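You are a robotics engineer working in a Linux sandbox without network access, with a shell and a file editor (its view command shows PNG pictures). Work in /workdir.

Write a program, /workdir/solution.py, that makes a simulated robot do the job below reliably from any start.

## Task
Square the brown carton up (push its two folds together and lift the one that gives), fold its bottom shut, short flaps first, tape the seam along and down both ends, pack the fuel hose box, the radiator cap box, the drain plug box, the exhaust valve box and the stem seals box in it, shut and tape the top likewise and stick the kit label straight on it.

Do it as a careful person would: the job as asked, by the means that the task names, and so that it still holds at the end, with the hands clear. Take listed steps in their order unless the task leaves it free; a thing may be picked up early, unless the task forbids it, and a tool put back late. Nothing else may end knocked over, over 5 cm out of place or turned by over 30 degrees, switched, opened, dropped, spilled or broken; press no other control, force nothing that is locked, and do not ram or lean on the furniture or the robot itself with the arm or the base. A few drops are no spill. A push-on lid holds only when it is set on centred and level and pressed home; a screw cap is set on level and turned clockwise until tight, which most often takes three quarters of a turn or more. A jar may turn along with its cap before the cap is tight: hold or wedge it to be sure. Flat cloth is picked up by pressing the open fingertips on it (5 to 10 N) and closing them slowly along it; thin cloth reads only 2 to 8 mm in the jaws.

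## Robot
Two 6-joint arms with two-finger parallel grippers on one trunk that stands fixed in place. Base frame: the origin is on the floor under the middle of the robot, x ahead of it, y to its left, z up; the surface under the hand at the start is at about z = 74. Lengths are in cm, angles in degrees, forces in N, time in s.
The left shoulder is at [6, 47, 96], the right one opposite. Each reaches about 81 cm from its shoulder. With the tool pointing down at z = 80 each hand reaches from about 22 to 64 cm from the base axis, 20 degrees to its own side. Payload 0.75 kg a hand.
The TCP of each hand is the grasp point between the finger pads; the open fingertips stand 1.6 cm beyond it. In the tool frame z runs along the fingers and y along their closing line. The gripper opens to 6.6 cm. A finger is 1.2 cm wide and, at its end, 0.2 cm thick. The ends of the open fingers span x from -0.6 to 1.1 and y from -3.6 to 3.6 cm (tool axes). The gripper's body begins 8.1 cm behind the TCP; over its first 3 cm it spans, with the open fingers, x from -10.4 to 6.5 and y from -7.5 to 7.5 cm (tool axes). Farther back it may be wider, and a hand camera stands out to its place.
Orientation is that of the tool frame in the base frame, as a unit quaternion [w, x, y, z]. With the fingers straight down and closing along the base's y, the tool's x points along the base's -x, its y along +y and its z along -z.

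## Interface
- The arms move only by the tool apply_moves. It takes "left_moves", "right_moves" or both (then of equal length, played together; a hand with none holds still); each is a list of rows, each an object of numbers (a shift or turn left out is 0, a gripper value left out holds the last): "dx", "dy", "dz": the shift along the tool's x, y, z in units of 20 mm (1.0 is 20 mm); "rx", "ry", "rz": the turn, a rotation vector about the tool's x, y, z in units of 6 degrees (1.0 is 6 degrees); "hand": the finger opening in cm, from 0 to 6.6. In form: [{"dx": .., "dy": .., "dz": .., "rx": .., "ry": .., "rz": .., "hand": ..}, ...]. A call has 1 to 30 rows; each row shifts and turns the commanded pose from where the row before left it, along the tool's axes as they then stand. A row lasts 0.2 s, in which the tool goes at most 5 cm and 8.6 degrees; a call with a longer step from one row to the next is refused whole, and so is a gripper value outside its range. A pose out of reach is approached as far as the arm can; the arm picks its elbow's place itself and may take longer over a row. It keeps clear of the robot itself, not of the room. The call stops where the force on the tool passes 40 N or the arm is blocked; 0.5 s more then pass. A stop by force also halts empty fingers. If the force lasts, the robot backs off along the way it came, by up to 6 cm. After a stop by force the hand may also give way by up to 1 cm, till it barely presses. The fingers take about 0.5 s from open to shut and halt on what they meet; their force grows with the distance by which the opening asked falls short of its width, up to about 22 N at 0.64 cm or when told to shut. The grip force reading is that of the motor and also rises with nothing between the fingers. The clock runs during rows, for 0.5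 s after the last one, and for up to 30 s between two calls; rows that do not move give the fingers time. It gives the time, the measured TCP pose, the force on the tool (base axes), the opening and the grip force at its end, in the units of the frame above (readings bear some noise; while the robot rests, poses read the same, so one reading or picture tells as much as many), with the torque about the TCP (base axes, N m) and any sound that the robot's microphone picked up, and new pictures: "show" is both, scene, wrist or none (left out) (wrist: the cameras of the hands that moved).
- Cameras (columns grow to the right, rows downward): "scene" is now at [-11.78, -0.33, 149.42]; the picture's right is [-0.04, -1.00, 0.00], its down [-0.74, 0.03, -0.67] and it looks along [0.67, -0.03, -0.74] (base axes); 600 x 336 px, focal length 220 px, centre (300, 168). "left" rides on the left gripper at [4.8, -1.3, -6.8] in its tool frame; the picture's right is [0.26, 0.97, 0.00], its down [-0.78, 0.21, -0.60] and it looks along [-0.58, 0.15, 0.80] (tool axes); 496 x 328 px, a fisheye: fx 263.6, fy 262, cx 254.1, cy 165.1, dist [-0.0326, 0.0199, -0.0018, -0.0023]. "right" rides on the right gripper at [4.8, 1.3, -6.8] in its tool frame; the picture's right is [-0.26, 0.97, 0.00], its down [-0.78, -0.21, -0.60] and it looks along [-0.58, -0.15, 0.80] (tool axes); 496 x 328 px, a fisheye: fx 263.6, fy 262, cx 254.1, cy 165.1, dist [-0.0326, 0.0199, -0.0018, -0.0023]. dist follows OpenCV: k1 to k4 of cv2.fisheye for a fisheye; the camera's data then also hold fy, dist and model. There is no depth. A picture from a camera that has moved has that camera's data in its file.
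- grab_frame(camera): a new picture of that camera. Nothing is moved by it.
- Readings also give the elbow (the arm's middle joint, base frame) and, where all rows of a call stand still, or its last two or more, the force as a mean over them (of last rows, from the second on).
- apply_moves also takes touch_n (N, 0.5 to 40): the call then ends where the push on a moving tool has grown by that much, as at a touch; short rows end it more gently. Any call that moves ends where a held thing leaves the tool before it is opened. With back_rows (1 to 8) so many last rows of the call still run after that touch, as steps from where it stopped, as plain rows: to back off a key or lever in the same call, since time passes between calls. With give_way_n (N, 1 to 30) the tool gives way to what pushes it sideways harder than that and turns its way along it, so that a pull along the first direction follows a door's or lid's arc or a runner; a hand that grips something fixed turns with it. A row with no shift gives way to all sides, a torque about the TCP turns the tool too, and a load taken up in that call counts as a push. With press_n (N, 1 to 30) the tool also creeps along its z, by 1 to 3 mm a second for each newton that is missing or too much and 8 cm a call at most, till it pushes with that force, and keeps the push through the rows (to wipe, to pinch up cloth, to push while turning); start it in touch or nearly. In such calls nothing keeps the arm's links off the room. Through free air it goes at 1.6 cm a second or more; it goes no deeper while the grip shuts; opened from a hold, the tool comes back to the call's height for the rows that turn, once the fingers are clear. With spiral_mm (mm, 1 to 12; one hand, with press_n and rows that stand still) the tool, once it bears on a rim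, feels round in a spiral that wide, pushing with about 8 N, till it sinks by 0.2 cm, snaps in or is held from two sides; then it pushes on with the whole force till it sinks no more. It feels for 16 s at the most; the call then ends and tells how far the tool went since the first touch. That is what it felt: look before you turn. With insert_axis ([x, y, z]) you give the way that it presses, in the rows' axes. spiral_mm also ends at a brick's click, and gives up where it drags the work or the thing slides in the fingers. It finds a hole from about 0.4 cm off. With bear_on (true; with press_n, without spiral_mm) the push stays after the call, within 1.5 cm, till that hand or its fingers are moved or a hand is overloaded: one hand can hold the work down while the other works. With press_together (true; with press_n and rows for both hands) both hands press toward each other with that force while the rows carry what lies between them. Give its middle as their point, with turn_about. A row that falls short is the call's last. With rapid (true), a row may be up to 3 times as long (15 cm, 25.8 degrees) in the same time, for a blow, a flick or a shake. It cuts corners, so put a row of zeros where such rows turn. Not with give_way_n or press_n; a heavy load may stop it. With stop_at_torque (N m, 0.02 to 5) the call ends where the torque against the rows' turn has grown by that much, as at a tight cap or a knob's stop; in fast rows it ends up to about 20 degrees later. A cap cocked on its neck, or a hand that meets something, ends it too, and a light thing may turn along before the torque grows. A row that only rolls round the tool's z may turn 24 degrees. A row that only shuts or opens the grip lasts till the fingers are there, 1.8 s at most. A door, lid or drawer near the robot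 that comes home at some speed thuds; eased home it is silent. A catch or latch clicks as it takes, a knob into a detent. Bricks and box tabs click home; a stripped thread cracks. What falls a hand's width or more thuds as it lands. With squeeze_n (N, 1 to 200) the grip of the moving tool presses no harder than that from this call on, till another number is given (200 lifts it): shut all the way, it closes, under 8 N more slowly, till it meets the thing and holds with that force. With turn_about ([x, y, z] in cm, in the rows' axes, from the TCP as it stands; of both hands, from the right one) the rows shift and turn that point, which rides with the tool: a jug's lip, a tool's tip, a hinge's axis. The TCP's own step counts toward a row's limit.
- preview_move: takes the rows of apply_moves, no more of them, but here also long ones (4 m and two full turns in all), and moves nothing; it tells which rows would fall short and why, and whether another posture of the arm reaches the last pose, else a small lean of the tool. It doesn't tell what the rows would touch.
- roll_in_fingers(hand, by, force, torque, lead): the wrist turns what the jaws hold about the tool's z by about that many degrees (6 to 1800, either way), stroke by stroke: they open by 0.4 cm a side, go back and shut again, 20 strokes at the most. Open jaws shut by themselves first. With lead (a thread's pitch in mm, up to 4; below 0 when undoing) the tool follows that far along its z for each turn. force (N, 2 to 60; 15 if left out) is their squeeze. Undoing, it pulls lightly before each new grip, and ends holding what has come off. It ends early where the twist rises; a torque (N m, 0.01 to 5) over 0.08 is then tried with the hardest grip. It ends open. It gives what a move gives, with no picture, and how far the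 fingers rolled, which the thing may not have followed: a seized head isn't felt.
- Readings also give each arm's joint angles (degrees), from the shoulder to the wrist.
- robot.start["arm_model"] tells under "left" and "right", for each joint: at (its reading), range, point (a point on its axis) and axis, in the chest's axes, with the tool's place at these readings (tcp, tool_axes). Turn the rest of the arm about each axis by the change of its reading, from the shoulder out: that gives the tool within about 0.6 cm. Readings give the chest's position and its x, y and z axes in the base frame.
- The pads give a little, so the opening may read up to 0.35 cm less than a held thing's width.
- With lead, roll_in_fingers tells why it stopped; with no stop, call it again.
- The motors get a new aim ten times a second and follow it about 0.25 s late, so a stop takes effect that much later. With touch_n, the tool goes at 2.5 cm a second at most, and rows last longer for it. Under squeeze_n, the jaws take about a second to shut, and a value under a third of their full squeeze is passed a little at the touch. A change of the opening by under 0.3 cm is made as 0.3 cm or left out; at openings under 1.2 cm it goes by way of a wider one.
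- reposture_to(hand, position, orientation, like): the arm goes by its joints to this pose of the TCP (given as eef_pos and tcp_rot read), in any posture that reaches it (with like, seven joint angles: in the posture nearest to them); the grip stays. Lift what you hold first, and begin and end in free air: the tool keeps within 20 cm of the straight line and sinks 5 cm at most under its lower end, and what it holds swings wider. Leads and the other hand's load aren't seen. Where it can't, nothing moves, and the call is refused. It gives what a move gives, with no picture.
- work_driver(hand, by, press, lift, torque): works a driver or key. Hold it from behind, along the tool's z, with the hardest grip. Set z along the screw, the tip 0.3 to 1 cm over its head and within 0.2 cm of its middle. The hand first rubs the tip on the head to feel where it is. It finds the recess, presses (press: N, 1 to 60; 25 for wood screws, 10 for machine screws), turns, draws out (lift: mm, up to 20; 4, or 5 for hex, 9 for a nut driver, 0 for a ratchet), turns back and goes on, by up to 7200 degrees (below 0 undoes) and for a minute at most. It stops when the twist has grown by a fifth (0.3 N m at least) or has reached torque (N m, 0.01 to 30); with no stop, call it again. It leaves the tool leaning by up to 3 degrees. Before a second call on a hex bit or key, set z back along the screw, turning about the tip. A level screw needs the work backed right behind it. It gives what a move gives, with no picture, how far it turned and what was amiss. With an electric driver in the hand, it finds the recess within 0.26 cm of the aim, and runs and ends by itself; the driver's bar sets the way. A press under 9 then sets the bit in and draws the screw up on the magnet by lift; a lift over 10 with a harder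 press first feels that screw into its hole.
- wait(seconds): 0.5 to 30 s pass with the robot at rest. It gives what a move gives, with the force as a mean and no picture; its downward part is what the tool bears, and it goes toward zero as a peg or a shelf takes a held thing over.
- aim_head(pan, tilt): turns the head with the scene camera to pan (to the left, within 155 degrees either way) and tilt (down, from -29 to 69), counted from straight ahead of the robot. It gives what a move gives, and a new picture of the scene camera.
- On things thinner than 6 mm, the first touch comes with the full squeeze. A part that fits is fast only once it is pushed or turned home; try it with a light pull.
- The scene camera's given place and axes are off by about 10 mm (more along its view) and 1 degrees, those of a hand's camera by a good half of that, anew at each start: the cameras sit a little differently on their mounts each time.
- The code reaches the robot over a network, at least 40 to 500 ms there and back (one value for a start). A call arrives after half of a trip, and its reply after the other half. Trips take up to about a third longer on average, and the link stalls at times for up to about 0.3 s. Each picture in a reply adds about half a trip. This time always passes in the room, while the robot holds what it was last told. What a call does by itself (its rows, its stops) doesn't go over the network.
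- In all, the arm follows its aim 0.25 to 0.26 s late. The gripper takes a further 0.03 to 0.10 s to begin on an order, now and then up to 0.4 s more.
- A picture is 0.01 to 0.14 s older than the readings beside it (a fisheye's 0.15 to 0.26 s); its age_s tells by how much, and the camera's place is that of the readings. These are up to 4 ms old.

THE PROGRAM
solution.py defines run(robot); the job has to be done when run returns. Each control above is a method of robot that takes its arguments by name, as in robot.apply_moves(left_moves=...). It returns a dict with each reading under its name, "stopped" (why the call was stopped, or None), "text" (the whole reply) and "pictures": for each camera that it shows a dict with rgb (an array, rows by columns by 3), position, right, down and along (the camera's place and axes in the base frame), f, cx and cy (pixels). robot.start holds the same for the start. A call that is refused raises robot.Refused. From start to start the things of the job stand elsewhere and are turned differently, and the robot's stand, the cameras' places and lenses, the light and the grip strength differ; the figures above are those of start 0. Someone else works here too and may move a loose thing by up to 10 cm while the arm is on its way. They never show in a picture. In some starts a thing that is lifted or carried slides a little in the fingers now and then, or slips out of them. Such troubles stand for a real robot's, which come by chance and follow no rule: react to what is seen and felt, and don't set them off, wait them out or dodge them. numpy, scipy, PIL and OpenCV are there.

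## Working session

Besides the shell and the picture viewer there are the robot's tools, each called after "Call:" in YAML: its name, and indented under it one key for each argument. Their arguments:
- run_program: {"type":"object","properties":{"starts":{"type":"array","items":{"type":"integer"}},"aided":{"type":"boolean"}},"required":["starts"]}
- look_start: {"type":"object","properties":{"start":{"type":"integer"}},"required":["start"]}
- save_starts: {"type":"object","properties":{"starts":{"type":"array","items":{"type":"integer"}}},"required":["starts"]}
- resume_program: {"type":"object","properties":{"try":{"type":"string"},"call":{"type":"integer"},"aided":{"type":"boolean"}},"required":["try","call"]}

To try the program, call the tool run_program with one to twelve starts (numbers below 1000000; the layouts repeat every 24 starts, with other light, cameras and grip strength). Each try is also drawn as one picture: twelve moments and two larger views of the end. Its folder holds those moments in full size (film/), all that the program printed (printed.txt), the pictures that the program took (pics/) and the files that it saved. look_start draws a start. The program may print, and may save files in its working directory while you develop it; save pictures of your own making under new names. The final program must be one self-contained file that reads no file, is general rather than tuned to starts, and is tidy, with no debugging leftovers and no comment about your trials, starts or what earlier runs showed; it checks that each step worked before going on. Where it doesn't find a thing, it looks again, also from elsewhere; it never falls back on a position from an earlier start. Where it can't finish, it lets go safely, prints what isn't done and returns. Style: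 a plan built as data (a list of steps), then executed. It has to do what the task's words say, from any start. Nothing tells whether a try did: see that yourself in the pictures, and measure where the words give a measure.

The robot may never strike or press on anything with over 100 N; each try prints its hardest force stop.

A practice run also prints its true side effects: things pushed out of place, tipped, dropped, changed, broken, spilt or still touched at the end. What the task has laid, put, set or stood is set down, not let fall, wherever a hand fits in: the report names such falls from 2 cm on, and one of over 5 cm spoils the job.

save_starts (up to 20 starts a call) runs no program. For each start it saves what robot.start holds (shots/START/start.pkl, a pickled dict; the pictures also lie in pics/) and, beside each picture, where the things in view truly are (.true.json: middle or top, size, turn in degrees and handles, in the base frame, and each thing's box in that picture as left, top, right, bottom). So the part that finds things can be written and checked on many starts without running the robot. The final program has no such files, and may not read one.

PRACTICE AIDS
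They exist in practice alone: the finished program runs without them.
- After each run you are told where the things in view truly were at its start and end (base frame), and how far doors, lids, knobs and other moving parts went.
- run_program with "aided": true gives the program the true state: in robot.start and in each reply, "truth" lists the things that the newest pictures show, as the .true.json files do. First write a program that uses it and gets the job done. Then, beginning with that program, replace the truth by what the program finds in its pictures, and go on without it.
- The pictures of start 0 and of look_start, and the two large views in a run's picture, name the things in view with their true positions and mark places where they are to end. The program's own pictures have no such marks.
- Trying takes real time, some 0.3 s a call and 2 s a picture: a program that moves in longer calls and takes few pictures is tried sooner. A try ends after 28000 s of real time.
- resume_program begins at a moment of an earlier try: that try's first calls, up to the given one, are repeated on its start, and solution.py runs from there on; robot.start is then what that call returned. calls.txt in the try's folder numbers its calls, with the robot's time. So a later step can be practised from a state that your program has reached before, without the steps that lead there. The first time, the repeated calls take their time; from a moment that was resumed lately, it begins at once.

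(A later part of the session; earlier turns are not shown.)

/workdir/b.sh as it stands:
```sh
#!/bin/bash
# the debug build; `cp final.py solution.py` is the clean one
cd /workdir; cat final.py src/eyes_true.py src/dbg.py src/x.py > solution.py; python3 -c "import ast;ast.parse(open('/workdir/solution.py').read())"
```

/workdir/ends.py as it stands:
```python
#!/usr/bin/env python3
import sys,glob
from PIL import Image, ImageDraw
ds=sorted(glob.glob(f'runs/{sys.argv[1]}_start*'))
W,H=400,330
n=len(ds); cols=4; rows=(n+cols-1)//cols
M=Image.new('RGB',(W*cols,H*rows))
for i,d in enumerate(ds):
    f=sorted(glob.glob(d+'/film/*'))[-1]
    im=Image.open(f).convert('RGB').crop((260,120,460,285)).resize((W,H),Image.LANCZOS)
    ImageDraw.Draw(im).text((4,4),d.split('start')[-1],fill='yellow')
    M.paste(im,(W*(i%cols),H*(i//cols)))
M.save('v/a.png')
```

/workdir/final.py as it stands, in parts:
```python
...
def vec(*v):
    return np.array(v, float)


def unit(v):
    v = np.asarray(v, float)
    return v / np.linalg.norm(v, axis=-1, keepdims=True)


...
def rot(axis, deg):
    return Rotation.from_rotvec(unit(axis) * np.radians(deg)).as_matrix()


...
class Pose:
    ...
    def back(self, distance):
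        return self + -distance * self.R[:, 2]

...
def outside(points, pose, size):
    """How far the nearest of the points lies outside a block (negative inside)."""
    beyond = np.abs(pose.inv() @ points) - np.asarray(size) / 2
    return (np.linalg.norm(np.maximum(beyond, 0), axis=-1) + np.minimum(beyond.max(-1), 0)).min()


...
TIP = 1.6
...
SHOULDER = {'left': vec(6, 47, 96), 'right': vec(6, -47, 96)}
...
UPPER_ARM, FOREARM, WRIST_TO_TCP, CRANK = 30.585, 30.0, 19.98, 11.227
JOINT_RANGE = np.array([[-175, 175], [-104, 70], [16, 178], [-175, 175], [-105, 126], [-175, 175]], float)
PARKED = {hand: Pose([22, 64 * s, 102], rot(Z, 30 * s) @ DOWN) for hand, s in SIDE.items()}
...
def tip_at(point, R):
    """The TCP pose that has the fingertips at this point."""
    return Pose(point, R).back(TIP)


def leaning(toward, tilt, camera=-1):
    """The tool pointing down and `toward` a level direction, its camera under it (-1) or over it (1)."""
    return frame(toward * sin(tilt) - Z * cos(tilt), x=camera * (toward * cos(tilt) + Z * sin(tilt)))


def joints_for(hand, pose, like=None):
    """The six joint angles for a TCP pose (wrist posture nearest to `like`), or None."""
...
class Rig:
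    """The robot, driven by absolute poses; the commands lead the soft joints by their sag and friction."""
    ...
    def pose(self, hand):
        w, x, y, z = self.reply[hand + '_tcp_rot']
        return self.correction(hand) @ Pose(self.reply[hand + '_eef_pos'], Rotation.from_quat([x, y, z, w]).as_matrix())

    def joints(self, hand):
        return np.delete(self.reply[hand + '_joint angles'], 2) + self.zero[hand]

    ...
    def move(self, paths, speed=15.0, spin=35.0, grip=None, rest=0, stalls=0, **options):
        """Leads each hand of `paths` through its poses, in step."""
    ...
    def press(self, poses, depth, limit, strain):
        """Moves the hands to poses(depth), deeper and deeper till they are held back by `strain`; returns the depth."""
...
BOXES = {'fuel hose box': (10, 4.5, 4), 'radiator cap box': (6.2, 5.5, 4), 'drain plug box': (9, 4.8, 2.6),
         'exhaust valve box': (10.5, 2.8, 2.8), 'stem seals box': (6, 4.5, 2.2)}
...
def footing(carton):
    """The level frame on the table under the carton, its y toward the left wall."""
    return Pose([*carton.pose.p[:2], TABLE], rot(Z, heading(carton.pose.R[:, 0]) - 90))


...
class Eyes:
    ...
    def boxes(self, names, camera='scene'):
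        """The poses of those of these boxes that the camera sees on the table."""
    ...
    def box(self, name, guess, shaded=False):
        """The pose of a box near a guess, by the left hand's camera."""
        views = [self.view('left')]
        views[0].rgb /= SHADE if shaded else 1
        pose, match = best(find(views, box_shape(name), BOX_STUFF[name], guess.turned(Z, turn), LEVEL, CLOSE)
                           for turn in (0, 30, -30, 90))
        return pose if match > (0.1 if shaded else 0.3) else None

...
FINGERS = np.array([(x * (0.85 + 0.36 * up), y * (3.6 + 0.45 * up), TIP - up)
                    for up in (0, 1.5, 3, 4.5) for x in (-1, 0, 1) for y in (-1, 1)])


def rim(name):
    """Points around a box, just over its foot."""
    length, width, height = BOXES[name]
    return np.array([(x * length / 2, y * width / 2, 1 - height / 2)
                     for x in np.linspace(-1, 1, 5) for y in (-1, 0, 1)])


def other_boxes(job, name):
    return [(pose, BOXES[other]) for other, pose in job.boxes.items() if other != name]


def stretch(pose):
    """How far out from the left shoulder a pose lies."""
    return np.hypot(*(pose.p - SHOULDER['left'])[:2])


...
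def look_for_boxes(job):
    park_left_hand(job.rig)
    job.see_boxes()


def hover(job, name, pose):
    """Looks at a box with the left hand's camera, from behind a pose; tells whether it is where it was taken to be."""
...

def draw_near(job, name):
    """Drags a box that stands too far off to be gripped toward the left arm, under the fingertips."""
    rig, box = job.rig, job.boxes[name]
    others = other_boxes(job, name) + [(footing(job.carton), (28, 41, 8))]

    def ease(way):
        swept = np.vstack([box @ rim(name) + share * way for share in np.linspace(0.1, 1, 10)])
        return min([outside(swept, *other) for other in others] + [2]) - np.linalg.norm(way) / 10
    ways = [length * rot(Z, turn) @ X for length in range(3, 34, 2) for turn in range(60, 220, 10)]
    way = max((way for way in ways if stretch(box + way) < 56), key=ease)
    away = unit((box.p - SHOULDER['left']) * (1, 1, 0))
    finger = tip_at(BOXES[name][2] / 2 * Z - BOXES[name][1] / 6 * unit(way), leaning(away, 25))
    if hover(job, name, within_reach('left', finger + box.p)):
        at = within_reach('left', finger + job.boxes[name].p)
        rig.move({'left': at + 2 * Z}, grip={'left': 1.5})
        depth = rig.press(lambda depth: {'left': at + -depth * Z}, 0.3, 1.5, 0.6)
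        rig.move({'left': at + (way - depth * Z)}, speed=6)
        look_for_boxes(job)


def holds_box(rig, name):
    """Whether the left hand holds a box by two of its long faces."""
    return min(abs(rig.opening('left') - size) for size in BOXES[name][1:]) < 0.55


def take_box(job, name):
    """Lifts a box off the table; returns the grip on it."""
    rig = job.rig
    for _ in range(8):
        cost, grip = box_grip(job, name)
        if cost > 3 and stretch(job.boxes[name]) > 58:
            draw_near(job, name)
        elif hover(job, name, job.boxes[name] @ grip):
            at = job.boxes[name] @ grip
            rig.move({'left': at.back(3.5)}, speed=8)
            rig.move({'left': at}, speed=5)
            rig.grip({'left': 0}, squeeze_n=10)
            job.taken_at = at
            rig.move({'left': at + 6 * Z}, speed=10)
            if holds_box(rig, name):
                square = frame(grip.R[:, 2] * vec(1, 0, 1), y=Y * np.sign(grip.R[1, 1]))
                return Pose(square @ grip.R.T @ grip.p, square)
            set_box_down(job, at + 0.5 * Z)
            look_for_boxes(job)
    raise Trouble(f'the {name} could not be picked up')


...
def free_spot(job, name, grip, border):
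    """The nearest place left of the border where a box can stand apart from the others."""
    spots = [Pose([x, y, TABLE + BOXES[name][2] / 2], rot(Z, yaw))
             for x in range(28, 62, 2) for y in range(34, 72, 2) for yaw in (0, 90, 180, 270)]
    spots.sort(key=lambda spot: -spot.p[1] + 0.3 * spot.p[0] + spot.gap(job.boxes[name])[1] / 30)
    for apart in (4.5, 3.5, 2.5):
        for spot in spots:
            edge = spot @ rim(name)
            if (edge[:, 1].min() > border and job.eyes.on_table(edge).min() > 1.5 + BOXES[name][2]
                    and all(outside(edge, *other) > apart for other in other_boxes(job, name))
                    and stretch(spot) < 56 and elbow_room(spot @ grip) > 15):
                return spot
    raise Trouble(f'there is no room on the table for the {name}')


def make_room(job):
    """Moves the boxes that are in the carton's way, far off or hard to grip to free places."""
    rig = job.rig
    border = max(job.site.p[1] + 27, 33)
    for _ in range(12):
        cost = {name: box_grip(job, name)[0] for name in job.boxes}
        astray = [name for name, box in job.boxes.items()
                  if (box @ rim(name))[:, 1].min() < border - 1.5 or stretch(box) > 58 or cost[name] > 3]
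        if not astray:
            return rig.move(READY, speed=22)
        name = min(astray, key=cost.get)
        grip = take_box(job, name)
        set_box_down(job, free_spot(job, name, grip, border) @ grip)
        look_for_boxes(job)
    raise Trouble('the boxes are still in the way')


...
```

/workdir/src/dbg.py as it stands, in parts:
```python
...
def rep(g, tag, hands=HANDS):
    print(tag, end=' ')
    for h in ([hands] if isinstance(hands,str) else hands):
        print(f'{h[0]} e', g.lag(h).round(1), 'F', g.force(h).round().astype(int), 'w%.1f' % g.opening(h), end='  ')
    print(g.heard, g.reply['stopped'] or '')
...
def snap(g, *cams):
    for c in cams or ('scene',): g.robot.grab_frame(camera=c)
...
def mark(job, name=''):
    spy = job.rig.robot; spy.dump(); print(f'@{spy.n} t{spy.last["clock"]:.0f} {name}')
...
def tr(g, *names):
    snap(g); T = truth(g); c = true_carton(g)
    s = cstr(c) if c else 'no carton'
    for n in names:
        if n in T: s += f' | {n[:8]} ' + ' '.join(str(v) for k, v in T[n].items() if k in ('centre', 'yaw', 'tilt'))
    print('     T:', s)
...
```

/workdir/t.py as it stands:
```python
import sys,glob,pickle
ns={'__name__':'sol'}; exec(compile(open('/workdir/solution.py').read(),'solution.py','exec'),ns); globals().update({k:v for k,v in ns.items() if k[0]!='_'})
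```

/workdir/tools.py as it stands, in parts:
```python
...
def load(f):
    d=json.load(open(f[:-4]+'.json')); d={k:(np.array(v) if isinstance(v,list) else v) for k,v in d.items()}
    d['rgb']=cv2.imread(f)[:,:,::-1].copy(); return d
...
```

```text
truly, at the start (base frame, cm): fuel hose box middle [44.0, 20.5, 76.0], turned -93.0 degrees; brown carton inside top [39.0, -1.5, 82.8], turned -90.0 degrees; radiator cap box middle [34.8, 38.8, 76.0], turned -96.0 degrees; drain plug box middle [62.0, 18.9, 75.3], turned -62.0 degrees; exhaust valve box middle [52.5, 25.9, 75.4], turned 75.0 degrees; stem seals box middle [42.1, 39.4, 75.1], turned 74.0 degrees; kit label middle [58.5, -50.5, 81.5], turned -90.0 degrees; brown carton back bottom flap middle [34.1, -18.5, 75.2], turned to 0.0 degrees (shut 90.0, open 0.0); brown carton back wall middle [43.5, -18.5, 75.2], turned to 178.0 degrees (shut 90.0, open 0.0); brown carton front bottom flap middle [34.1, -1.5, 74.2], turned to 0.0 degrees (shut 90.0, open 0.0); brown carton left bottom flap middle [34.5, 2.0, 74.9], turned to 0.0 degrees (shut 90.0, open 0.0); brown carton left wall middle [43.5, 2.0, 74.9], turned to 2.0 degrees (shut 90.0, open 0.0); brown carton back top flap middle [52.9, -18.5, 75.2], turned to 0.0 degrees (shut 90.0, open 0.0); brown carton front top flap middle [52.9, -1.5, 74.2], turned to 0.0 degrees (shut 90.0, open 0.0); brown carton left top flap middle [52.5, 2.0, 74.9], turned to 0.0 degrees (shut 90.0, open 0.0); red tape gun middle [35.0, -49.6, 76.9], turned 90.0 degrees
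truly, at the end (base frame, cm): brown carton middle [41.4, -1.6, 79.2], turned -41.0 degrees; fuel hose box middle [34.3, -8.5, 76.5], turned -131.0 degrees; brown carton inside top [35.7, -8.1, 74.8], turned -41.0 degrees; radiator cap box middle [30.0, -3.9, 79.3], turned 49.0 degrees; drain plug box middle [30.0, -4.2, 76.0], turned 49.0 degrees; exhaust valve box middle [37.6, -11.0, 76.0], turned 50.0 degrees; stem seals box middle [34.6, -8.9, 79.6], turned 48.0 degrees; kit label middle [32.3, -11.6, 84.5], turned -132.0 degrees; brown carton back top flap middle [33.2, -11.8, 84.3], turned to 89.8 degrees (shut 90.0, open 0.0); brown carton right top flap middle [41.7, -13.6, 83.9], turned to 89.9 degrees (shut 90.0, open 0.0); brown carton back wall middle [30.4, -15.0, 79.2], turned to 92.2 degrees (shut 90.0, open 0.0); red tape gun middle [34.9, -49.2, 76.9], turned 90.0 degrees; brown carton right wall middle [45.0, -16.4, 79.2], turned to 87.8 degrees (shut 90.0, open 0.0); brown carton front top flap middle [38.5, -4.8, 84.3], turned to 90.2 degrees (shut 90.0, open 0.0); brown carton left top flap middle [30.1, -3.0, 83.9], turned to 89.9 degrees (shut 90.0, open 0.0); brown carton right bottom flap middle [41.7, -13.6, 74.5], turned to 89.7 degrees (shut 90.0, open 0.0)
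truly, parts that move: brown carton back bottom flap turns from 90 (shut) to 0 (open) degrees: 0 at the start, -4.7 to 90.3 on the way, 90 at the end; brown carton back wall turns from 90 (shut) to 0 (open) degrees: 178 at the start, 64.3 to 178 on the way, 92.2 at the end; brown carton front bottom flap turns from 90 (shut) to 0 (open) degrees: 0 at the start, -2.9 to 90.3 on the way, 90 at the end; brown carton left bottom flap turns from 90 (shut) to 0 (open) degrees: 0 at the start, -10.9 to 163 on the way, 89.7 at the end; brown carton left wall turns from 90 (shut) to 0 (open) degrees: 2 at the start, 2 to 115.7 on the way, 87.8 at the end; brown carton back top flap turns from 90 (shut) to 0 (open) degrees: 0 at the start, -62.9 to 90.3 on the way, 89.8 at the end; brown carton front top flap turns from 90 (shut) to 0 (open) degrees: 0 at the start, -58.2 to 90.3 on the way, 90.2 at the end; brown carton left top flap turns from 90 (shut) to 0 (open) degrees: 0 at the start, -64.8 to 97.8 on the way, 89.9 at the end
The job is done.

start 6007: the program ran to its end; ended at 1310 s after 589 calls; force stops 0; side effects: none; picture: runs/144_start6007/film.png
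truly, at the start (base frame, cm): brown carton middle [38.3, 6.0, 74.2], turned -65.0 degrees; fuel hose box middle [57.3, 24.3, 76.0], turned -76.0 degrees; brown carton inside top [34.3, 4.1, 82.8], turned -65.0 degrees; radiator cap box middle [27.1, 52.5, 76.0], turned 109.0 degrees; drain plug box middle [27.7, 25.7, 75.3], turned 114.0 degrees; exhaust valve box middle [38.4, 26.0, 75.4], turned -146.0 degrees; stem seals box middle [38.4, 38.0, 75.1], turned -105.0 degrees; kit label middle [66.3, -35.4, 81.5], turned -119.0 degrees; brown carton front bottom flap middle [29.8, 2.0, 74.2], turned to 0.0 degrees (shut 90.0, open 0.0); brown carton left bottom flap middle [28.7, 5.4, 74.9], turned to 0.0 degrees (shut 90.0, open 0.0); brown carton left wall middle [36.8, 9.2, 74.9], turned to 2.0 degrees (shut 90.0, open 0.0); brown carton back bottom flap middle [37.0, -13.4, 75.2], turned to 0.0 degrees (shut 90.0, open 0.0); brown carton back wall middle [45.5, -9.4, 75.2], turned to 178.0 degrees (shut 90.0, open 0.0); brown carton left top flap middle [45.0, 13.0, 74.9], turned to 0.0 degrees (shut 90.0, open 0.0); brown carton front top flap middle [46.8, 10.0, 74.2], turned to 0.0 degrees (shut 90.0, open 0.0); brown carton back top flap middle [54.0, -5.4, 75.2], turned to 0.0 degrees (shut 90.0, open 0.0)
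truly, at the end (base frame, cm): brown carton middle [40.3, -2.4, 79.2], turned -40.0 degrees; fuel hose box middle [32.9, -9.6, 76.5], turned 50.0 degrees; brown carton inside top [34.8, -9.1, 74.8], turned -40.0 degrees; radiator cap box middle [28.3, -5.3, 79.3], turned -131.0 degrees; drain plug box middle [28.3, -5.4, 76.0], turned -130.0 degrees; exhaust valve box middle [36.4, -12.1, 76.0], turned -130.0 degrees; stem seals box middle [33.6, -9.5, 79.6], turned 49.0 degrees; kit label middle [31.5, -12.0, 84.5], turned -128.0 degrees; brown carton back top flap middle [32.4, -12.8, 84.3], turned to 90.1 degrees (shut 90.0, open 0.0); brown carton right top flap middle [41.0, -14.4, 83.9], turned to 90.1 degrees (shut 90.0, open 0.0); brown carton back wall middle [29.6, -16.1, 79.2], turned to 91.9 degrees (shut 90.0, open 0.0); red tape gun middle [43.4, -42.2, 76.9], turned 94.0 degrees; brown carton right wall middle [44.4, -17.0, 79.2], turned to 88.1 degrees (shut 90.0, open 0.0); brown carton front top flap middle [37.6, -5.7, 84.3], turned to 90.2 degrees (shut 90.0, open 0.0); brown carton left top flap middle [29.0, -4.1, 83.9], turned to 89.9 degrees (shut 90.0, open 0.0); brown carton back bottom flap middle [32.4, -12.8, 74.2], turned to 90.0 degrees (shut 90.0, open 0.0)
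truly, parts that move: brown carton front bottom flap turns from 90 (shut) to 0 (open) degrees: 0 at the start, -3.5 to 90.3 on the way, 90 at the end; brown carton left bottom flap turns from 90 (shut) to 0 (open) degrees: 0 at the start, -11.1 to 161 on the way, 89.7 at the end; brown carton left wall turns from 90 (shut) to 0 (open) degrees: 2 at the start, 2 to 114.3 on the way, 88.1 at the end; brown carton back bottom flap turns from 90 (shut) to 0 (open) degrees: 0 at the start, -4.2 to 90.3 on the way, 90 at the end; brown carton back wall turns from 90 (shut) to 0 (open) degrees: 178 at the start, 65.7 to 178 on the way, 91.9 at the end; brown carton left top flap turns from 90 (shut) to 0 (open) degrees: 0 at the start, -63.3 to 95.2 on the way, 89.9 at the end; brown carton front top flap turns from 90 (shut) to 0 (open) degrees: 0 at the start, -53.4 to 90.3 on the way, 90.2 at the end; brown carton back top flap turns from 90 (shut) to 0 (open) degrees: 0 at the start, -60.2 to 90.3 on the way, 90.1 at the end
The job is done.

start 6008: the program ran to its end; ended at 434 s after 185 calls; force stops 0; side effects: none; picture: runs/144_start6008/film.png
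truly, at the start (base frame, cm): brown carton middle [47.9, 1.1, 74.2], turned -89.0 degrees; fuel hose box middle [54.7, 47.5, 76.0], turned -164.0 degrees; brown carton inside top [43.4, 1.0, 82.8], turned -89.0 degrees; radiator cap box middle [38.3, 34.1, 76.0], turned 63.0 degrees; drain plug box middle [39.3, 20.2, 75.3], turned -126.0 degrees; exhaust valve box middle [64.4, 30.7, 75.4], turned 114.0 degrees; stem seals box middle [68.0, 14.7, 75.1], turned -94.0 degrees; kit label middle [59.8, -43.7, 81.5], turned -95.0 degrees; brown carton back bottom flap middle [38.8, -16.1, 75.2], turned to 0.0 degrees (shut 90.0, open 0.0); brown carton back wall middle [48.2, -15.9, 75.2], turned to 178.0 degrees (shut 90.0, open 0.0); brown carton front bottom flap middle [38.5, 0.9, 74.2], turned to 0.0 degrees (shut 90.0, open 0.0); brown carton back top flap middle [57.6, -15.7, 75.2], turned to 0.0 degrees (shut 90.0, open 0.0); brown carton left bottom flap middle [38.8, 4.5, 74.9], turned to 0.0 degrees (shut 90.0, open 0.0); brown carton left wall middle [47.8, 4.6, 74.9], turned to 2.0 degrees (shut 90.0, open 0.0); brown carton front top flap middle [57.3, 1.3, 74.2], turned to 0.0 degrees (shut 90.0, open 0.0); brown carton left top flap middle [56.8, 4.8, 74.9], turned to 0.0 degrees (shut 90.0, open 0.0)
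truly, at the end (base frame, cm): fuel hose box middle [54.7, 47.5, 76.0], turned -164.0 degrees; brown carton inside top [43.4, 1.0, 82.8], turned -89.0 degrees; radiator cap box middle [39.8, 58.0, 76.0], turned 90.0 degrees; drain plug box middle [51.6, 60.5, 75.3], turned 0.0 degrees; exhaust valve box middle [36.0, 44.7, 75.4], turned 90.0 degrees; stem seals box middle [70.9, 6.4, 75.1], turned -92.0 degrees; kit label middle [59.8, -43.7, 81.5], turned -95.0 degrees; red tape gun middle [42.8, -48.3, 76.9], turned 92.0 degrees; brown carton back bottom flap middle [38.8, -16.1, 75.2], turned to 0.0 degrees (shut 90.0, open 0.0); brown carton back wall middle [48.2, -15.9, 75.2], turned to 178.0 degrees (shut 90.0, open 0.0); brown carton left bottom flap middle [38.8, 4.5, 74.9], turned to 0.0 degrees (shut 90.0, open 0.0); brown carton back top flap middle [57.6, -15.7, 75.2], turned to 0.0 degrees (shut 90.0, open 0.0); label feeder middle [62.4, -43.9, 77.7], turned -95.0 degrees
truly, parts that move: brown carton back bottom flap turns from 90 (shut) to 0 (open) degrees: 0 at the start, 0 to 0 on the way, 0 at the end; brown carton back wall turns from 90 (shut) to 0 (open) degrees: 178 at the start, 178 to 178 on the way, 178 at the end; brown carton front bottom flap turns from 90 (shut) to 0 (open) degrees: 0 at the start, 0 to 0 on the way, 0 at the end; brown carton back top flap turns from 90 (shut) to 0 (open) degrees: 0 at the start, 0 to 0 on the way, 0 at the end; brown carton left bottom flap turns from 90 (shut) to 0 (open) degrees: 0 at the start, 0 to 0 on the way, 0 at the end; brown carton left wall turns from 90 (shut) to 0 (open) degrees: 2 at the start, 2 to 2 on the way, 2 at the end; brown carton front top flap turns from 90 (shut) to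 0 (open) degrees: 0 at the start, 0 to 0 on the way, 0 at the end; brown carton left top flap turns from 90 (shut) to 0 (open) degrees: 0 at the start, 0 to 0 on the way, 0 at the end
Trouble trying to make room for the carton: the left hand cannot reach [67.  8. 83.].
Trouble trying to make room for the carton: the left hand cannot reach [68.  7. 83.].
Trouble trying to make room for the carton: the left hand cannot reach [68.  7. 83.].
Trouble trying to make room for the carton: the left hand cannot reach [68.  7. 83.].
Trouble trying to make room for the carton: the left hand cannot reach [67.  7. 83.].
Trouble trying to make room for the carton: the left hand cannot reach [67.  7. 83.].
Trouble trying to make room for the carton: the left hand cannot reach [68.  7. 83.].
Trouble trying to make room for the carton: the left hand cannot reach [68.  7. 83.].
Not done: make room for the carton; square the carton up; shut and tape its bottom; turn it over; pack the drain plug box; pack the exhaust valve box; pack the fuel hose box; pack the radiator cap box; pack the stem seals box; shut and tape its top; lay the label on it; press the label on; put the tape gun back.

start 6009: the program ran to its end; ended at 1181 s after 562 calls; force stops 0; side effects: none; picture: runs/144_start6009/film.png
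truly, at the start (base frame, cm): fuel hose box middle [47.3, 24.7, 76.0], turned 106.0 degrees; brown carton inside top [44.3, -0.1, 82.8], turned -95.0 degrees; radiator cap box middle [53.3, 37.6, 76.0], turned 115.0 degrees; drain plug box middle [61.8, 19.3, 75.3], turned -108.0 degrees; exhaust valve box middle [34.5, 22.2, 75.4], turned 125.0 degrees; stem seals box middle [40.9, 36.3, 75.1], turned 65.0 degrees; kit label middle [51.8, -41.4, 81.5], turned -123.0 degrees; brown carton left bottom flap middle [40.1, 3.8, 74.9], turned to 0.0 degrees (shut 90.0, open 0.0); brown carton back bottom flap middle [37.8, -16.6, 75.2], turned to 0.0 degrees (shut 90.0, open 0.0); brown carton front bottom flap middle [39.4, 0.4, 74.2], turned to 0.0 degrees (shut 90.0, open 0.0); brown carton left wall middle [49.1, 3.0, 74.9], turned to 2.0 degrees (shut 90.0, open 0.0); brown carton back wall middle [47.2, -17.4, 75.2], turned to 178.0 degrees (shut 90.0, open 0.0); brown carton left top flap middle [58.1, 2.1, 74.9], turned to 0.0 degrees (shut 90.0, open 0.0); brown carton front top flap middle [58.1, -1.4, 74.2], turned to 0.0 degrees (shut 90.0, open 0.0); brown carton back top flap middle [56.5, -18.3, 75.2], turned to 0.0 degrees (shut 90.0, open 0.0)
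truly, at the end (base frame, cm): brown carton middle [40.0, -1.7, 79.2], turned -39.0 degrees; fuel hose box middle [33.1, -8.7, 76.5], turned 53.0 degrees; brown carton inside top [34.6, -8.5, 74.8], turned -39.0 degrees; radiator cap box middle [28.2, -4.9, 79.3], turned -129.0 degrees; drain plug box middle [28.2, -4.7, 76.0], turned 51.0 degrees; exhaust valve box middle [36.5, -11.4, 76.0], turned -127.0 degrees; stem seals box middle [33.5, -9.0, 79.6], turned 52.0 degrees; kit label middle [31.2, -11.5, 84.5], turned -127.0 degrees; brown carton back top flap middle [32.2, -12.2, 84.3], turned to 90.2 degrees (shut 90.0, open 0.0); brown carton right top flap middle [40.8, -13.7, 83.4], turned to 97.5 degrees (shut 90.0, open 0.0); brown carton back wall middle [29.5, -15.5, 79.2], turned to 91.6 degrees (shut 90.0, open 0.0); red tape gun middle [35.6, -46.3, 76.9], turned 85.0 degrees; brown carton right wall middle [44.2, -16.3, 79.2], turned to 88.4 degrees (shut 90.0, open 0.0); brown carton front top flap middle [37.3, -5.1, 84.3], turned to 90.2 degrees (shut 90.0, open 0.0); brown carton left top flap middle [28.7, -3.6, 83.9], turned to 89.9 degrees (shut 90.0, open 0.0); brown carton back bottom flap middle [32.2, -12.2, 74.2], turned to 90.0 degrees (shut 90.0, open 0.0)
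truly, parts that move: brown carton left bottom flap turns from 90 (shut) to 0 (open) degrees: 0 at the start, -10.7 to 160.9 on the way, 89.7 at the end; brown carton back bottom flap turns from 90 (shut) to 0 (open) degrees: 0 at the start, -5 to 90.3 on the way, 90 at the end; brown carton front bottom flap turns from 90 (shut) to 0 (open) degrees: 0 at the start, -1.5 to 90.3 on the way, 90 at the end; brown carton left wall turns from 90 (shut) to 0 (open) degrees: 2 at the start, 2 to 107.3 on the way, 88.4 at the end; brown carton back wall turns from 90 (shut) to 0 (open) degrees: 178 at the start, 72.7 to 178 on the way, 91.6 at the end; brown carton left top flap turns from 90 (shut) to 0 (open) degrees: 0 at the start, -63.3 to 94.9 on the way, 89.9 at the end; brown carton front top flap turns from 90 (shut) to 0 (open) degrees: 0 at the start, -60.2 to 90.3 on the way, 90.2 at the end; brown carton back top flap turns from 90 (shut) to 0 (open) degrees: 0 at the start, -58.7 to 90.5 on the way, 90.2 at the end
The job is done.

start 6010: the program ran to its end; ended at 1524 s after 691 calls; force stops 0; side effects: none; picture: runs/144_start6010/film.png
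truly, at the start (base frame, cm): brown carton middle [38.5, -1.5, 74.2], turned -90.0 degrees; fuel hose box middle [57.8, 19.4, 76.0], turned -56.0 degrees; brown carton inside top [34.0, -1.5, 82.8], turned -90.0 degrees; radiator cap box middle [46.7, 39.3, 76.0], turned -6.0 degrees; drain plug box middle [28.4, 23.8, 75.3], turned 175.0 degrees; exhaust valve box middle [44.6, 22.2, 75.4], turned -15.0 degrees; stem seals box middle [30.8, 40.0, 75.1], turned -112.0 degrees; kit label middle [53.5, -50.5, 81.5], turned -90.0 degrees; brown carton front bottom flap middle [29.1, -1.5, 74.2], turned to 0.0 degrees (shut 90.0, open 0.0); brown carton left bottom flap middle [29.5, 2.0, 74.9], turned to 0.0 degrees (shut 90.0, open 0.0); brown carton left wall middle [38.5, 2.0, 74.9], turned to 2.0 degrees (shut 90.0, open 0.0); brown carton back bottom flap middle [29.1, -18.5, 75.2], turned to 0.0 degrees (shut 90.0, open 0.0); brown carton back wall middle [38.5, -18.5, 75.2], turned to 178.0 degrees (shut 90.0, open 0.0); brown carton left top flap middle [47.5, 2.0, 74.9], turned to 0.0 degrees (shut 90.0, open 0.0); brown carton front top flap middle [47.9, -1.5, 74.2], turned to 0.0 degrees (shut 90.0, open 0.0); brown carton back top flap middle [47.9, -18.5, 75.2], turned to 0.0 degrees (shut 90.0, open 0.0)
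truly, at the end (base frame, cm): brown carton middle [41.2, -2.0, 79.2], turned -41.0 degrees; fuel hose box middle [34.0, -9.0, 76.5], turned 49.0 degrees; brown carton inside top [35.5, -8.6, 74.8], turned -41.0 degrees; radiator cap box middle [29.4, -4.8, 79.3], turned 49.0 degrees; drain plug box middle [29.5, -4.8, 76.0], turned -130.0 degrees; exhaust valve box middle [37.9, -12.2, 76.1], turned 49.0 degrees; stem seals box middle [34.5, -9.3, 79.6], turned -130.0 degrees; kit label middle [32.5, -11.8, 84.5], turned -131.0 degrees; brown carton back top flap middle [33.1, -12.2, 84.3], turned to 90.1 degrees (shut 90.0, open 0.0); brown carton right top flap middle [41.6, -14.0, 83.8], turned to 91.0 degrees (shut 90.0, open 0.0); brown carton back wall middle [30.3, -15.5, 79.2], turned to 91.7 degrees (shut 90.0, open 0.0); red tape gun middle [31.1, -49.7, 76.9], turned 92.0 degrees; brown carton right wall middle [45.0, -16.7, 79.2], turned to 88.3 degrees (shut 90.0, open 0.0); brown carton front top flap middle [38.4, -5.3, 84.3], turned to 90.2 degrees (shut 90.0, open 0.0); brown carton left top flap middle [29.8, -3.5, 83.9], turned to 89.9 degrees (shut 90.0, open 0.0); brown carton back bottom flap middle [33.1, -12.2, 74.2], turned to 90.0 degrees (shut 90.0, open 0.0)
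truly, parts that move: brown carton front bottom flap turns from 90 (shut) to 0 (open) degrees: 0 at the start, -1.5 to 90.8 on the way, 90 at the end; brown carton left bottom flap turns from 90 (shut) to 0 (open) degrees: 0 at the start, -10.1 to 172 on the way, 89.7 at the end; brown carton left wall turns from 90 (shut) to 0 (open) degrees: 2 at the start, 2 to 108.5 on the way, 88.3 at the end; brown carton back bottom flap turns from 90 (shut) to 0 (open) degrees: 0 at the start, -5.3 to 90.5 on the way, 90 at the end; brown carton back wall turns from 90 (shut) to 0 (open) degrees: 178 at the start, 71.5 to 178 on the way, 91.7 at the end; brown carton left top flap turns from 90 (shut) to 0 (open) degrees: 0 at the start, -64.4 to 99.1 on the way, 89.9 at the end; brown carton front top flap turns from 90 (shut) to 0 (open) degrees: 0 at the start, -54.7 to 90.3 on the way, 90.2 at the end; brown carton back top flap turns from 90 (shut) to 0 (open) degrees: 0 at the start, -58.1 to 90.3 on the way, 90.1 at the end
Trouble trying to shut and tape its bottom: tape is lacking on the near end.
The job is done.

start 6011: the program ran to its end; ended at 1060 s after 559 calls; force stops 0; side effects: none; picture: runs/144_start6011/film.png
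truly, at the start (base frame, cm): brown carton middle [42.2, 5.7, 74.2], turned -103.0 degrees; fuel hose box middle [52.0, 38.5, 76.0], turned -80.0 degrees; brown carton inside top [37.9, 6.7, 82.8], turned -103.0 degrees; radiator cap box middle [31.4, 49.8, 76.0], turned 28.0 degrees; drain plug box middle [40.8, 37.2, 75.3], turned 167.0 degrees; exhaust valve box middle [64.2, 25.9, 75.4], turned -120.0 degrees; stem seals box middle [60.4, 35.7, 75.1], turned -13.0 degrees; kit label middle [53.4, -29.6, 81.5], turned -91.0 degrees; brown carton back bottom flap middle [29.2, -8.7, 75.2], turned to 0.0 degrees (shut 90.0, open 0.0); brown carton front bottom flap middle [33.1, 7.8, 74.2], turned to 0.0 degrees (shut 90.0, open 0.0); brown carton back wall middle [38.4, -10.9, 75.2], turned to 178.0 degrees (shut 90.0, open 0.0); brown carton left bottom flap middle [34.3, 11.2, 74.9], turned to 0.0 degrees (shut 90.0, open 0.0); brown carton left wall middle [43.0, 9.1, 74.9], turned to 2.0 degrees (shut 90.0, open 0.0); brown carton back top flap middle [47.5, -13.0, 75.2], turned to 0.0 degrees (shut 90.0, open 0.0); brown carton front top flap middle [51.4, 3.5, 74.2], turned to 0.0 degrees (shut 90.0, open 0.0); brown carton left top flap middle [51.8, 7.0, 74.9], turned to 0.0 degrees (shut 90.0, open 0.0)
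truly, at the end (base frame, cm): brown carton middle [38.6, 3.1, 79.2], turned -23.0 degrees; fuel hose box middle [33.9, -5.4, 76.5], turned 65.0 degrees; brown carton inside top [35.1, -4.9, 74.8], turned -23.0 degrees; radiator cap box middle [27.9, -2.8, 79.3], turned 65.0 degrees; drain plug box middle [27.9, -2.9, 76.0], turned -116.0 degrees; exhaust valve box middle [37.7, -6.8, 76.0], turned -115.0 degrees; stem seals box middle [34.2, -5.6, 79.6], turned 65.0 degrees; kit label middle [33.0, -9.1, 84.5], turned -114.0 degrees; red tape gun middle [37.7, -42.9, 76.9], turned 90.0 degrees; brown carton back top flap middle [33.6, -9.0, 84.3], turned to 90.2 degrees (shut 90.0, open 0.0); brown carton back wall middle [31.9, -13.0, 79.2], turned to 91.0 degrees (shut 90.0, open 0.0); brown carton right top flap middle [42.5, -8.1, 83.9], turned to 90.0 degrees (shut 90.0, open 0.0); label feeder middle [56.0, -29.6, 77.7], turned -91.0 degrees; brown carton right wall middle [46.4, -9.8, 79.2], turned to 89.0 degrees (shut 90.0, open 0.0); brown carton left top flap middle [28.1, -1.8, 83.9], turned to 89.9 degrees (shut 90.0, open 0.0); brown carton back bottom flap middle [33.6, -9.0, 74.2], turned to 90.0 degrees (shut 90.0, open 0.0)
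truly, parts that move: brown carton back bottom flap turns from 90 (shut) to 0 (open) degrees: 0 at the start, -5.3 to 90.3 on the way, 90 at the end; brown carton front bottom flap turns from 90 (shut) to 0 (open) degrees: 0 at the start, -1.5 to 90.3 on the way, 90 at the end; brown carton back wall turns from 90 (shut) to 0 (open) degrees: 178 at the start, 65 to 178 on the way, 91 at the end; brown carton left bottom flap turns from 90 (shut) to 0 (open) degrees: 0 at the start, -11 to 160.9 on the way, 89.7 at the end; brown carton left wall turns from 90 (shut) to 0 (open) degrees: 2 at the start, 2 to 115 on the way, 89 at the end; brown carton back top flap turns from 90 (shut) to 0 (open) degrees: 0 at the start, -61.5 to 90.3 on the way, 90.2 at the end; brown carton front top flap turns from 90 (shut) to 0 (open) degrees: 0 at the start, -60.1 to 90.3 on the way, 90.2 at the end; brown carton left top flap turns from 90 (shut) to 0 (open) degrees: 0 at the start, -66.6 to 95.1 on the way, 89.9 at the end
The job is done.
```

```bash
cd /workdir && ./ends.py 144 && cp v/a.png v/b.png; ls runs/144_start6008/pics | grep png | tr '\n' ' ' | cut -c1-900; cat pm.py | head -30
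```

```text
000_left.png 000_right.png 000_scene.png 001_scene.png 006_scene.png 010_left.png 012_left.png 015_left.png 019_left.png 022_left.png 024_left.png 030_right.png 032_right.png 035_right.png 039_right.png 042_right.png 044_right.png 047_scene.png 050_scene.png 051_scene.png 052_scene.png 055_left.png 069_scene.png 071_left.png 086_scene.png 088_left.png 102_scene.png 105_left.png 114_scene.png 117_left.png 128_scene.png 130_left.png 140_scene.png 142_left.png 152_scene.png 154_left.png 164_scene.png 166_left.png 176_scene.png 178_left.png 188_scene.png 190_left.png 200_scene.png 202_left.png 212_scene.png 
#!/usr/bin/env python3
# pm.py RUN N N ...: the program's pictures nearest to these numbers -> v/a.png
import sys,glob,cv2,numpy as np,os
fs={int(os.path.basename(f).split('_')[0]):f for f in glob.glob(f'/workdir/runs/{sys.argv[1]}/pics/*.png')}
ims=[]
for n in sys.argv[2:]:
    k=min(fs,key=lambda k:abs(k-int(n))); im=cv2.imread(fs[k]); im=cv2.resize(im[20:260,110:490] if 'scene' in fs[k] else im[::-1,::-1],(420,272),interpolation=cv2.INTER_CUBIC)
    cv2.putText(im,os.path.basename(fs[k]),(3,12),0,.45,(0,255,255)); ims.append(im)
while len(ims)%3 and len(ims)>3: ims.append(ims[0]*0)
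cv2.imwrite('/workdir/v/a.png',np.vstack([np.hstack(ims[i:i+3]) for i in range(0,len(ims),3)]))
```

View /workdir/v/b.png

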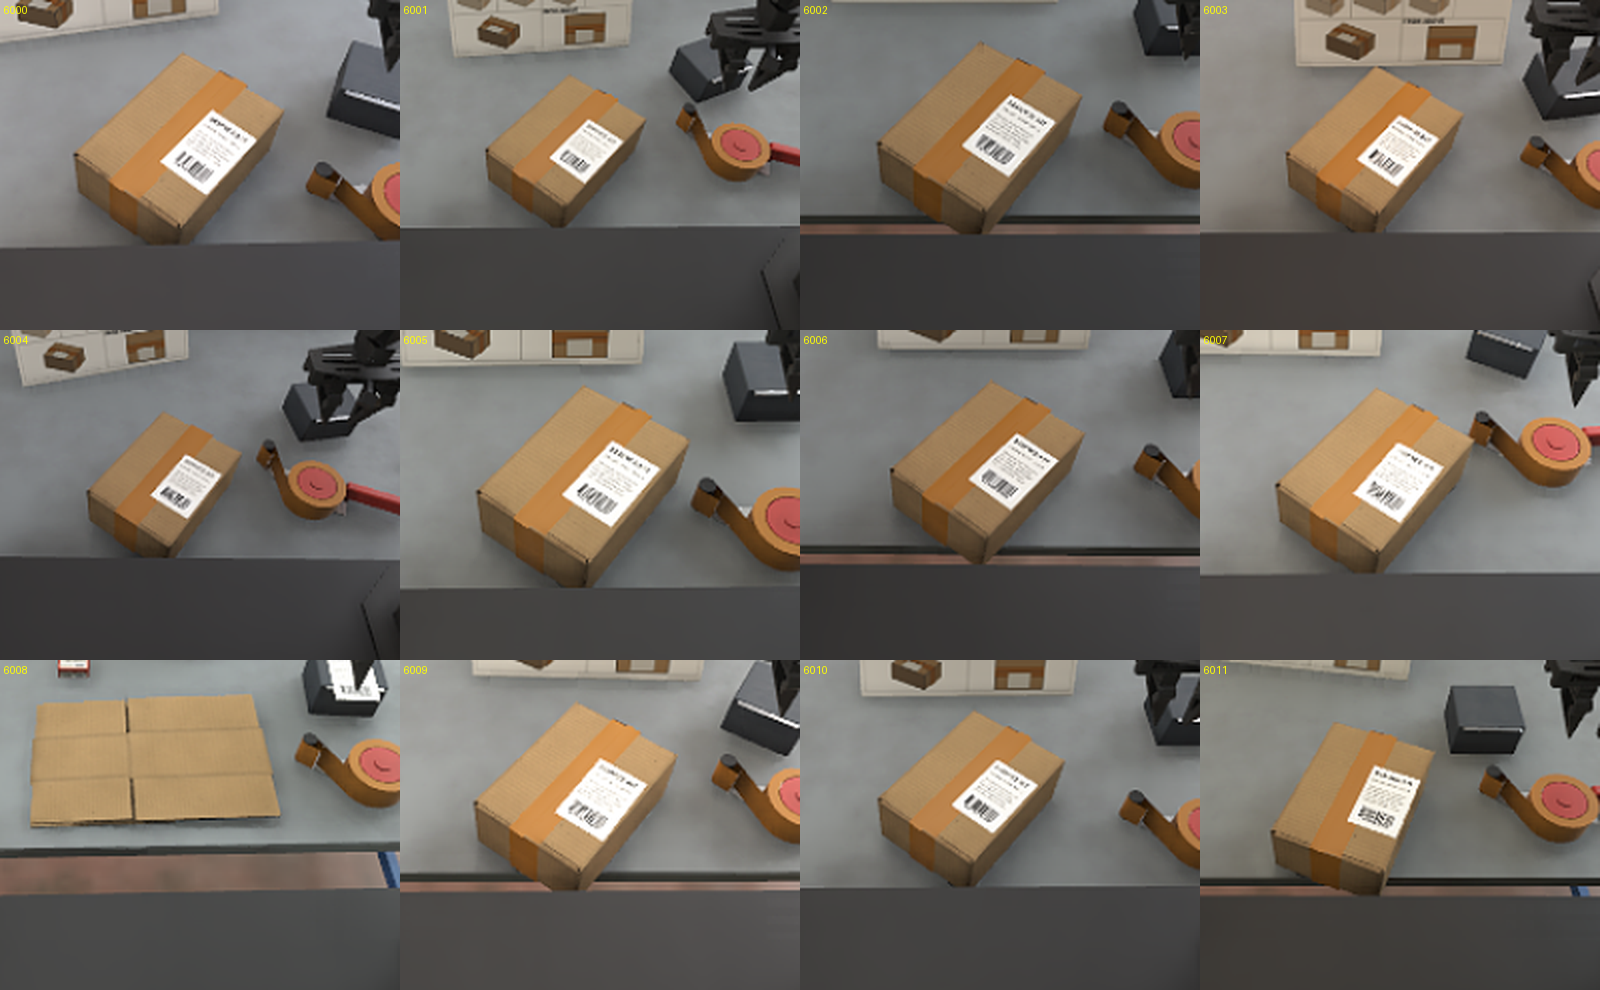

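```bash
cd /workdir && ./pm.py 144_start6008 86 102 105 114 117 212; sed -n 88,106p runs/144_start6008/calls.txt | cut -c1-130
```

```text
88 203.6 s apply_moves
89 209.4 s apply_moves
90 209.8 s grab_frame
91 217.5 s apply_moves
92 219.3 s apply_moves
93 219.7 s grab_frame
94 221.0 s reposture_to
95 222.1 s reposture_to
96 223.4 s apply_moves
97 226.5 s apply_moves
98 227.7 s apply_moves
99 230.6 s apply_moves
100 235.5 s apply_moves
101 240.4 s apply_moves
102 240.7 s grab_frame
103 247.2 s apply_moves
104 247.5 s grab_frame
105 248.9 s reposture_to
106 250.0 s reposture_to
```

View /workdir/v/a.png

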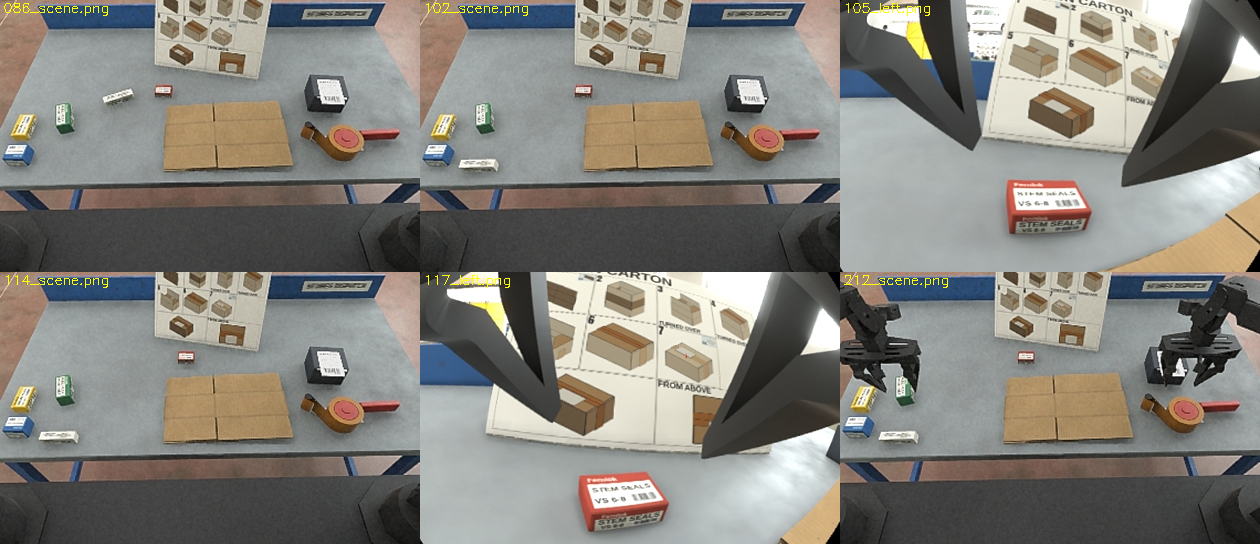

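```bash
cd /workdir && cp final.py src_131/final_144.py && grep -n "UNTIL\b\|^def prepare\|^def extra\|TRACE" src/dbg.py | cut -c1-160; python3 - <<'EOF'
import pickle,glob
s=pickle.load(open(sorted(glob.glob('shots/*/start.pkl'))[0],'rb'))
m=s['arm_model']['left']
print([j['range'] for j in (m['joints'] if 'joints' in m else [v for v in m.values() if isinstance(v,dict)])])
from final import *
for r in (64,66,68,70,72,73,74,75,76):
    out=[]
    for tilt in (25,35,45,50,55,58,61,64):
        q=joints_for('left',tip_at(SHOULDER['left']*(1,1,0)+vec(r,0,75.2),leaning(X,tilt)))
        out.append(None if q is None else round(q[1],1))
    print(r,out)
EOF
```

```text
72:        while spy.step < len(FLAT) and not any(f[0].startswith(UNTIL) for f in FLAT[:spy.step + 1]):
137:UNTIL = 'zzz'; JUMP = ''
138:def extra(job): pass
139:def prepare(job): pass
140:TRACE = {}
167:    who = [l.name for l in traceback.extract_stack() if l.name in TRACE]
169:    every = TRACE[who[-1]]; paths = {h: p if isinstance(p, list) else [p] for h, p in paths.items()}
[]
64 [np.float64(55.3), np.float64(51.2), np.float64(49.7), np.float64(49.9), np.float64(50.5), np.float64(51.2), np.float64(52.0), np.float64(52.9)]
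66 [np.float64(60.1), np.float64(54.8), np.float64(52.8), np.float64(52.7), np.float64(53.1), np.float64(53.6), np.float64(54.3), np.float64(55.2)]
68 [np.float64(66.5), np.float64(59.1), np.float64(56.2), np.float64(55.8), np.float64(56.0), np.float64(56.4), np.float64(57.0), np.float64(57.8)]
70 [None, np.float64(64.3), np.float64(60.1), np.float64(59.3), np.float64(59.2), np.float64(59.5), np.float64(60.0), np.float64(60.6)]
72 [None, np.float64(72.1), np.float64(64.8), np.float64(63.4), np.float64(63.0), np.float64(63.1), np.float64(63.4), np.float64(63.9)]
73 [None, None, np.float64(67.6), np.float64(65.9), np.float64(65.1), np.float64(65.1), np.float64(65.3), np.float64(65.7)]
74 [None, None, np.float64(71.2), np.float64(68.6), np.float64(67.5), np.float64(67.3), np.float64(67.4), np.float64(67.7)]
75 [None, None, np.float64(76.2), np.float64(72.0), np.float64(70.3), np.float64(69.9), np.float64(69.8), np.float64(70.0)]
76 [None, None, None, np.float64(76.7), np.float64(73.7), np.float64(72.9), np.float64(72.6), np.float64(72.6)]
```

```bash
cd /workdir && python3 - <<'EOF'
import pickle,glob,re
s=pickle.load(open(sorted(glob.glob('shots/*/start.pkl'))[0],'rb'))
m=s['arm_model']['left']
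print(m['range'] if 'range' in m else str(m)[:600])
EOF
cat > /tmp/e2.py <<'EOF'
F='final.py'
s = open(F).read()
a = s.index('def draw_near(job, name):'); b = s.index('def holds_box(')
s = s[:a] + '''def dragging(point):
    """The left fingertips at a point on a box; the farther out that is, the flatter the hand."""
    away = unit((point - SHOULDER['left']) * (1, 1, 0))
    return tip_at(point, leaning(away, np.interp(stretch(point), (64, FULL_STRETCH), (25, 58))))


def draw_near(job, name):
    """Drags a box that stands too far off to be gripped toward the left arm, under the fingertips."""
    rig, box, (_, width, height) = job.rig, job.boxes[name], BOXES[name]
    others = other_boxes(job, name) + [(footing(job.carton), (28, 41, 8))]

    def ease(way):
        swept = np.vstack([box @ rim(name) + share * way for share in np.linspace(0.1, 1, 10)])
        return min([outside(swept, *other) for other in others] + [2]) - np.linalg.norm(way) / 10
    ways = [length * rot(Z, turn) @ X for length in range(3, 34, 2) for turn in range(60, 220, 10)]
    way = max((way for way in ways if stretch(box.p + way) < 56), key=ease)

    def spot():
        behind_middle = job.boxes[name].p + height / 2 * Z - width / 6 * unit(way)
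        beyond = max(0, 1 - FULL_STRETCH / stretch(behind_middle))
        return behind_middle + beyond * (SHOULDER['left'] - behind_middle) * (1, 1, 0)
    if hover(job, name, dragging(spot())):
        at = dragging(spot())
        rig.move({'left': at + 2 * Z}, grip={'left': 1.5})
        depth = rig.press(lambda depth: {'left': at + -depth * Z}, 0.3, 1.5, 0.6)
        rig.move({'left': [dragging(spot() + share * way - depth * Z) for share in np.linspace(0.1, 1, 10)]}, speed=6)
        look_for_boxes(job)


''' + s[b:]
s = s.replace('''def stretch(pose):
    """How far out from the left shoulder a pose lies."""
    return np.hypot(*(pose.p - SHOULDER['left'])[:2])''', '''def stretch(point):
    """How far out from the left shoulder a point lies."""
    return np.hypot(*(point - SHOULDER['left'])[:2])''')
s = s.replace("stretch(job.boxes[name]) > 58", "stretch(job.boxes[name].p) > 58").replace("stretch(spot) < 56", "stretch(spot.p) < 56").replace("stretch(box) > 58", "stretch(box.p) > 58")
s = s.replace("""                    for up in (0, 1.5, 3, 4.5) for x in (-1, 0, 1) for y in (-1, 1)])
""", """                    for up in (0, 1.5, 3, 4.5) for x in (-1, 0, 1) for y in (-1, 1)])
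FULL_STRETCH = 74.6
""")
s = s.replace("[-104, 70]", "[-104, 72]")
open(F, 'w').write(s)
EOF
python3 /tmp/e2.py; grep -n "stretch(" final.py | cut -c1-140
cat > src/x.py <<'EOF'
UNTIL = '2 '
_dn = draw_near
def draw_near(job, name):
    mark(job, 'draw_near ' + name); tr(job.rig, name); _dn(job, name); tr(job.rig, name)
_pr = Rig.press
def _press(s, *a):
    dn = 'draw_near' in [l.name for l in traceback.extract_stack()]
    if dn: snap(s, 'left'); tr(s, 'stem seals box')
    d = _pr(s, *a)
    if dn: snap(s, 'left'); rep(s, f'pressed {d:.1f} tip {s.pose("left").back(-TIP).p} q {s.joints("left")}', 'left'); tr(s, 'stem seals box')
    return d
Rig.press = _press
EOF
./b.sh && ./dry.py 131 2>&1 | tail -4 | cut -c1-200
```

```text
[[-175.0, 175.0], [-104.0, 70.0], [0.0, 0.0], [2.0, 178.0], [-175.0, 175.0], [-105.0, 126.0], [-175.0, 175.0]]
1097:def stretch(point):
1150:    return tip_at(point, leaning(away, np.interp(stretch(point), (64, FULL_STRETCH), (25, 58))))
1162:    way = max((way for way in ways if stretch(box.p + way) < 56), key=ease)
1166:        beyond = max(0, 1 - FULL_STRETCH / stretch(behind_middle))
1186:        if cost > 3 and stretch(job.boxes[name].p) > 58:
1221:                    and stretch(spot.p) < 56 and elbow_room(spot @ grip) > 15):
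1233:                  if (box @ rim(name))[:, 1].min() < border - 1.5 or stretch(box.p) > 58 or cost[name] > 3]
  File "solution.py", line 2140, in dump
    with open('state3.pkl', 'ab') as f: pickle.dump((_key(s.last), s.n, s.step, s.truth, pickle.dumps(s.job)), f)
                                                                                         ~~~~~~~~~~~~^^^^^^^
AttributeError: Can't get local object 'dry.<locals>.Blind'
```

```bash
cd /workdir && rm -f state3.pkl; mv src/x.py /tmp/x.py; touch src/x.py; ./b.sh && ./dry.py 131 2>&1 | grep -v true_up | tail -8 | cut -c1-200; cp /tmp/x.py src/x.py; ./b.sh
```

```text
dry ok _start2027 1032 39259.552 148
dry ok _start2030 1029 37599.402 148
dry ok _start2056 1103 40925.419 150
dry ok _start2063 1082 41133.56 148
```

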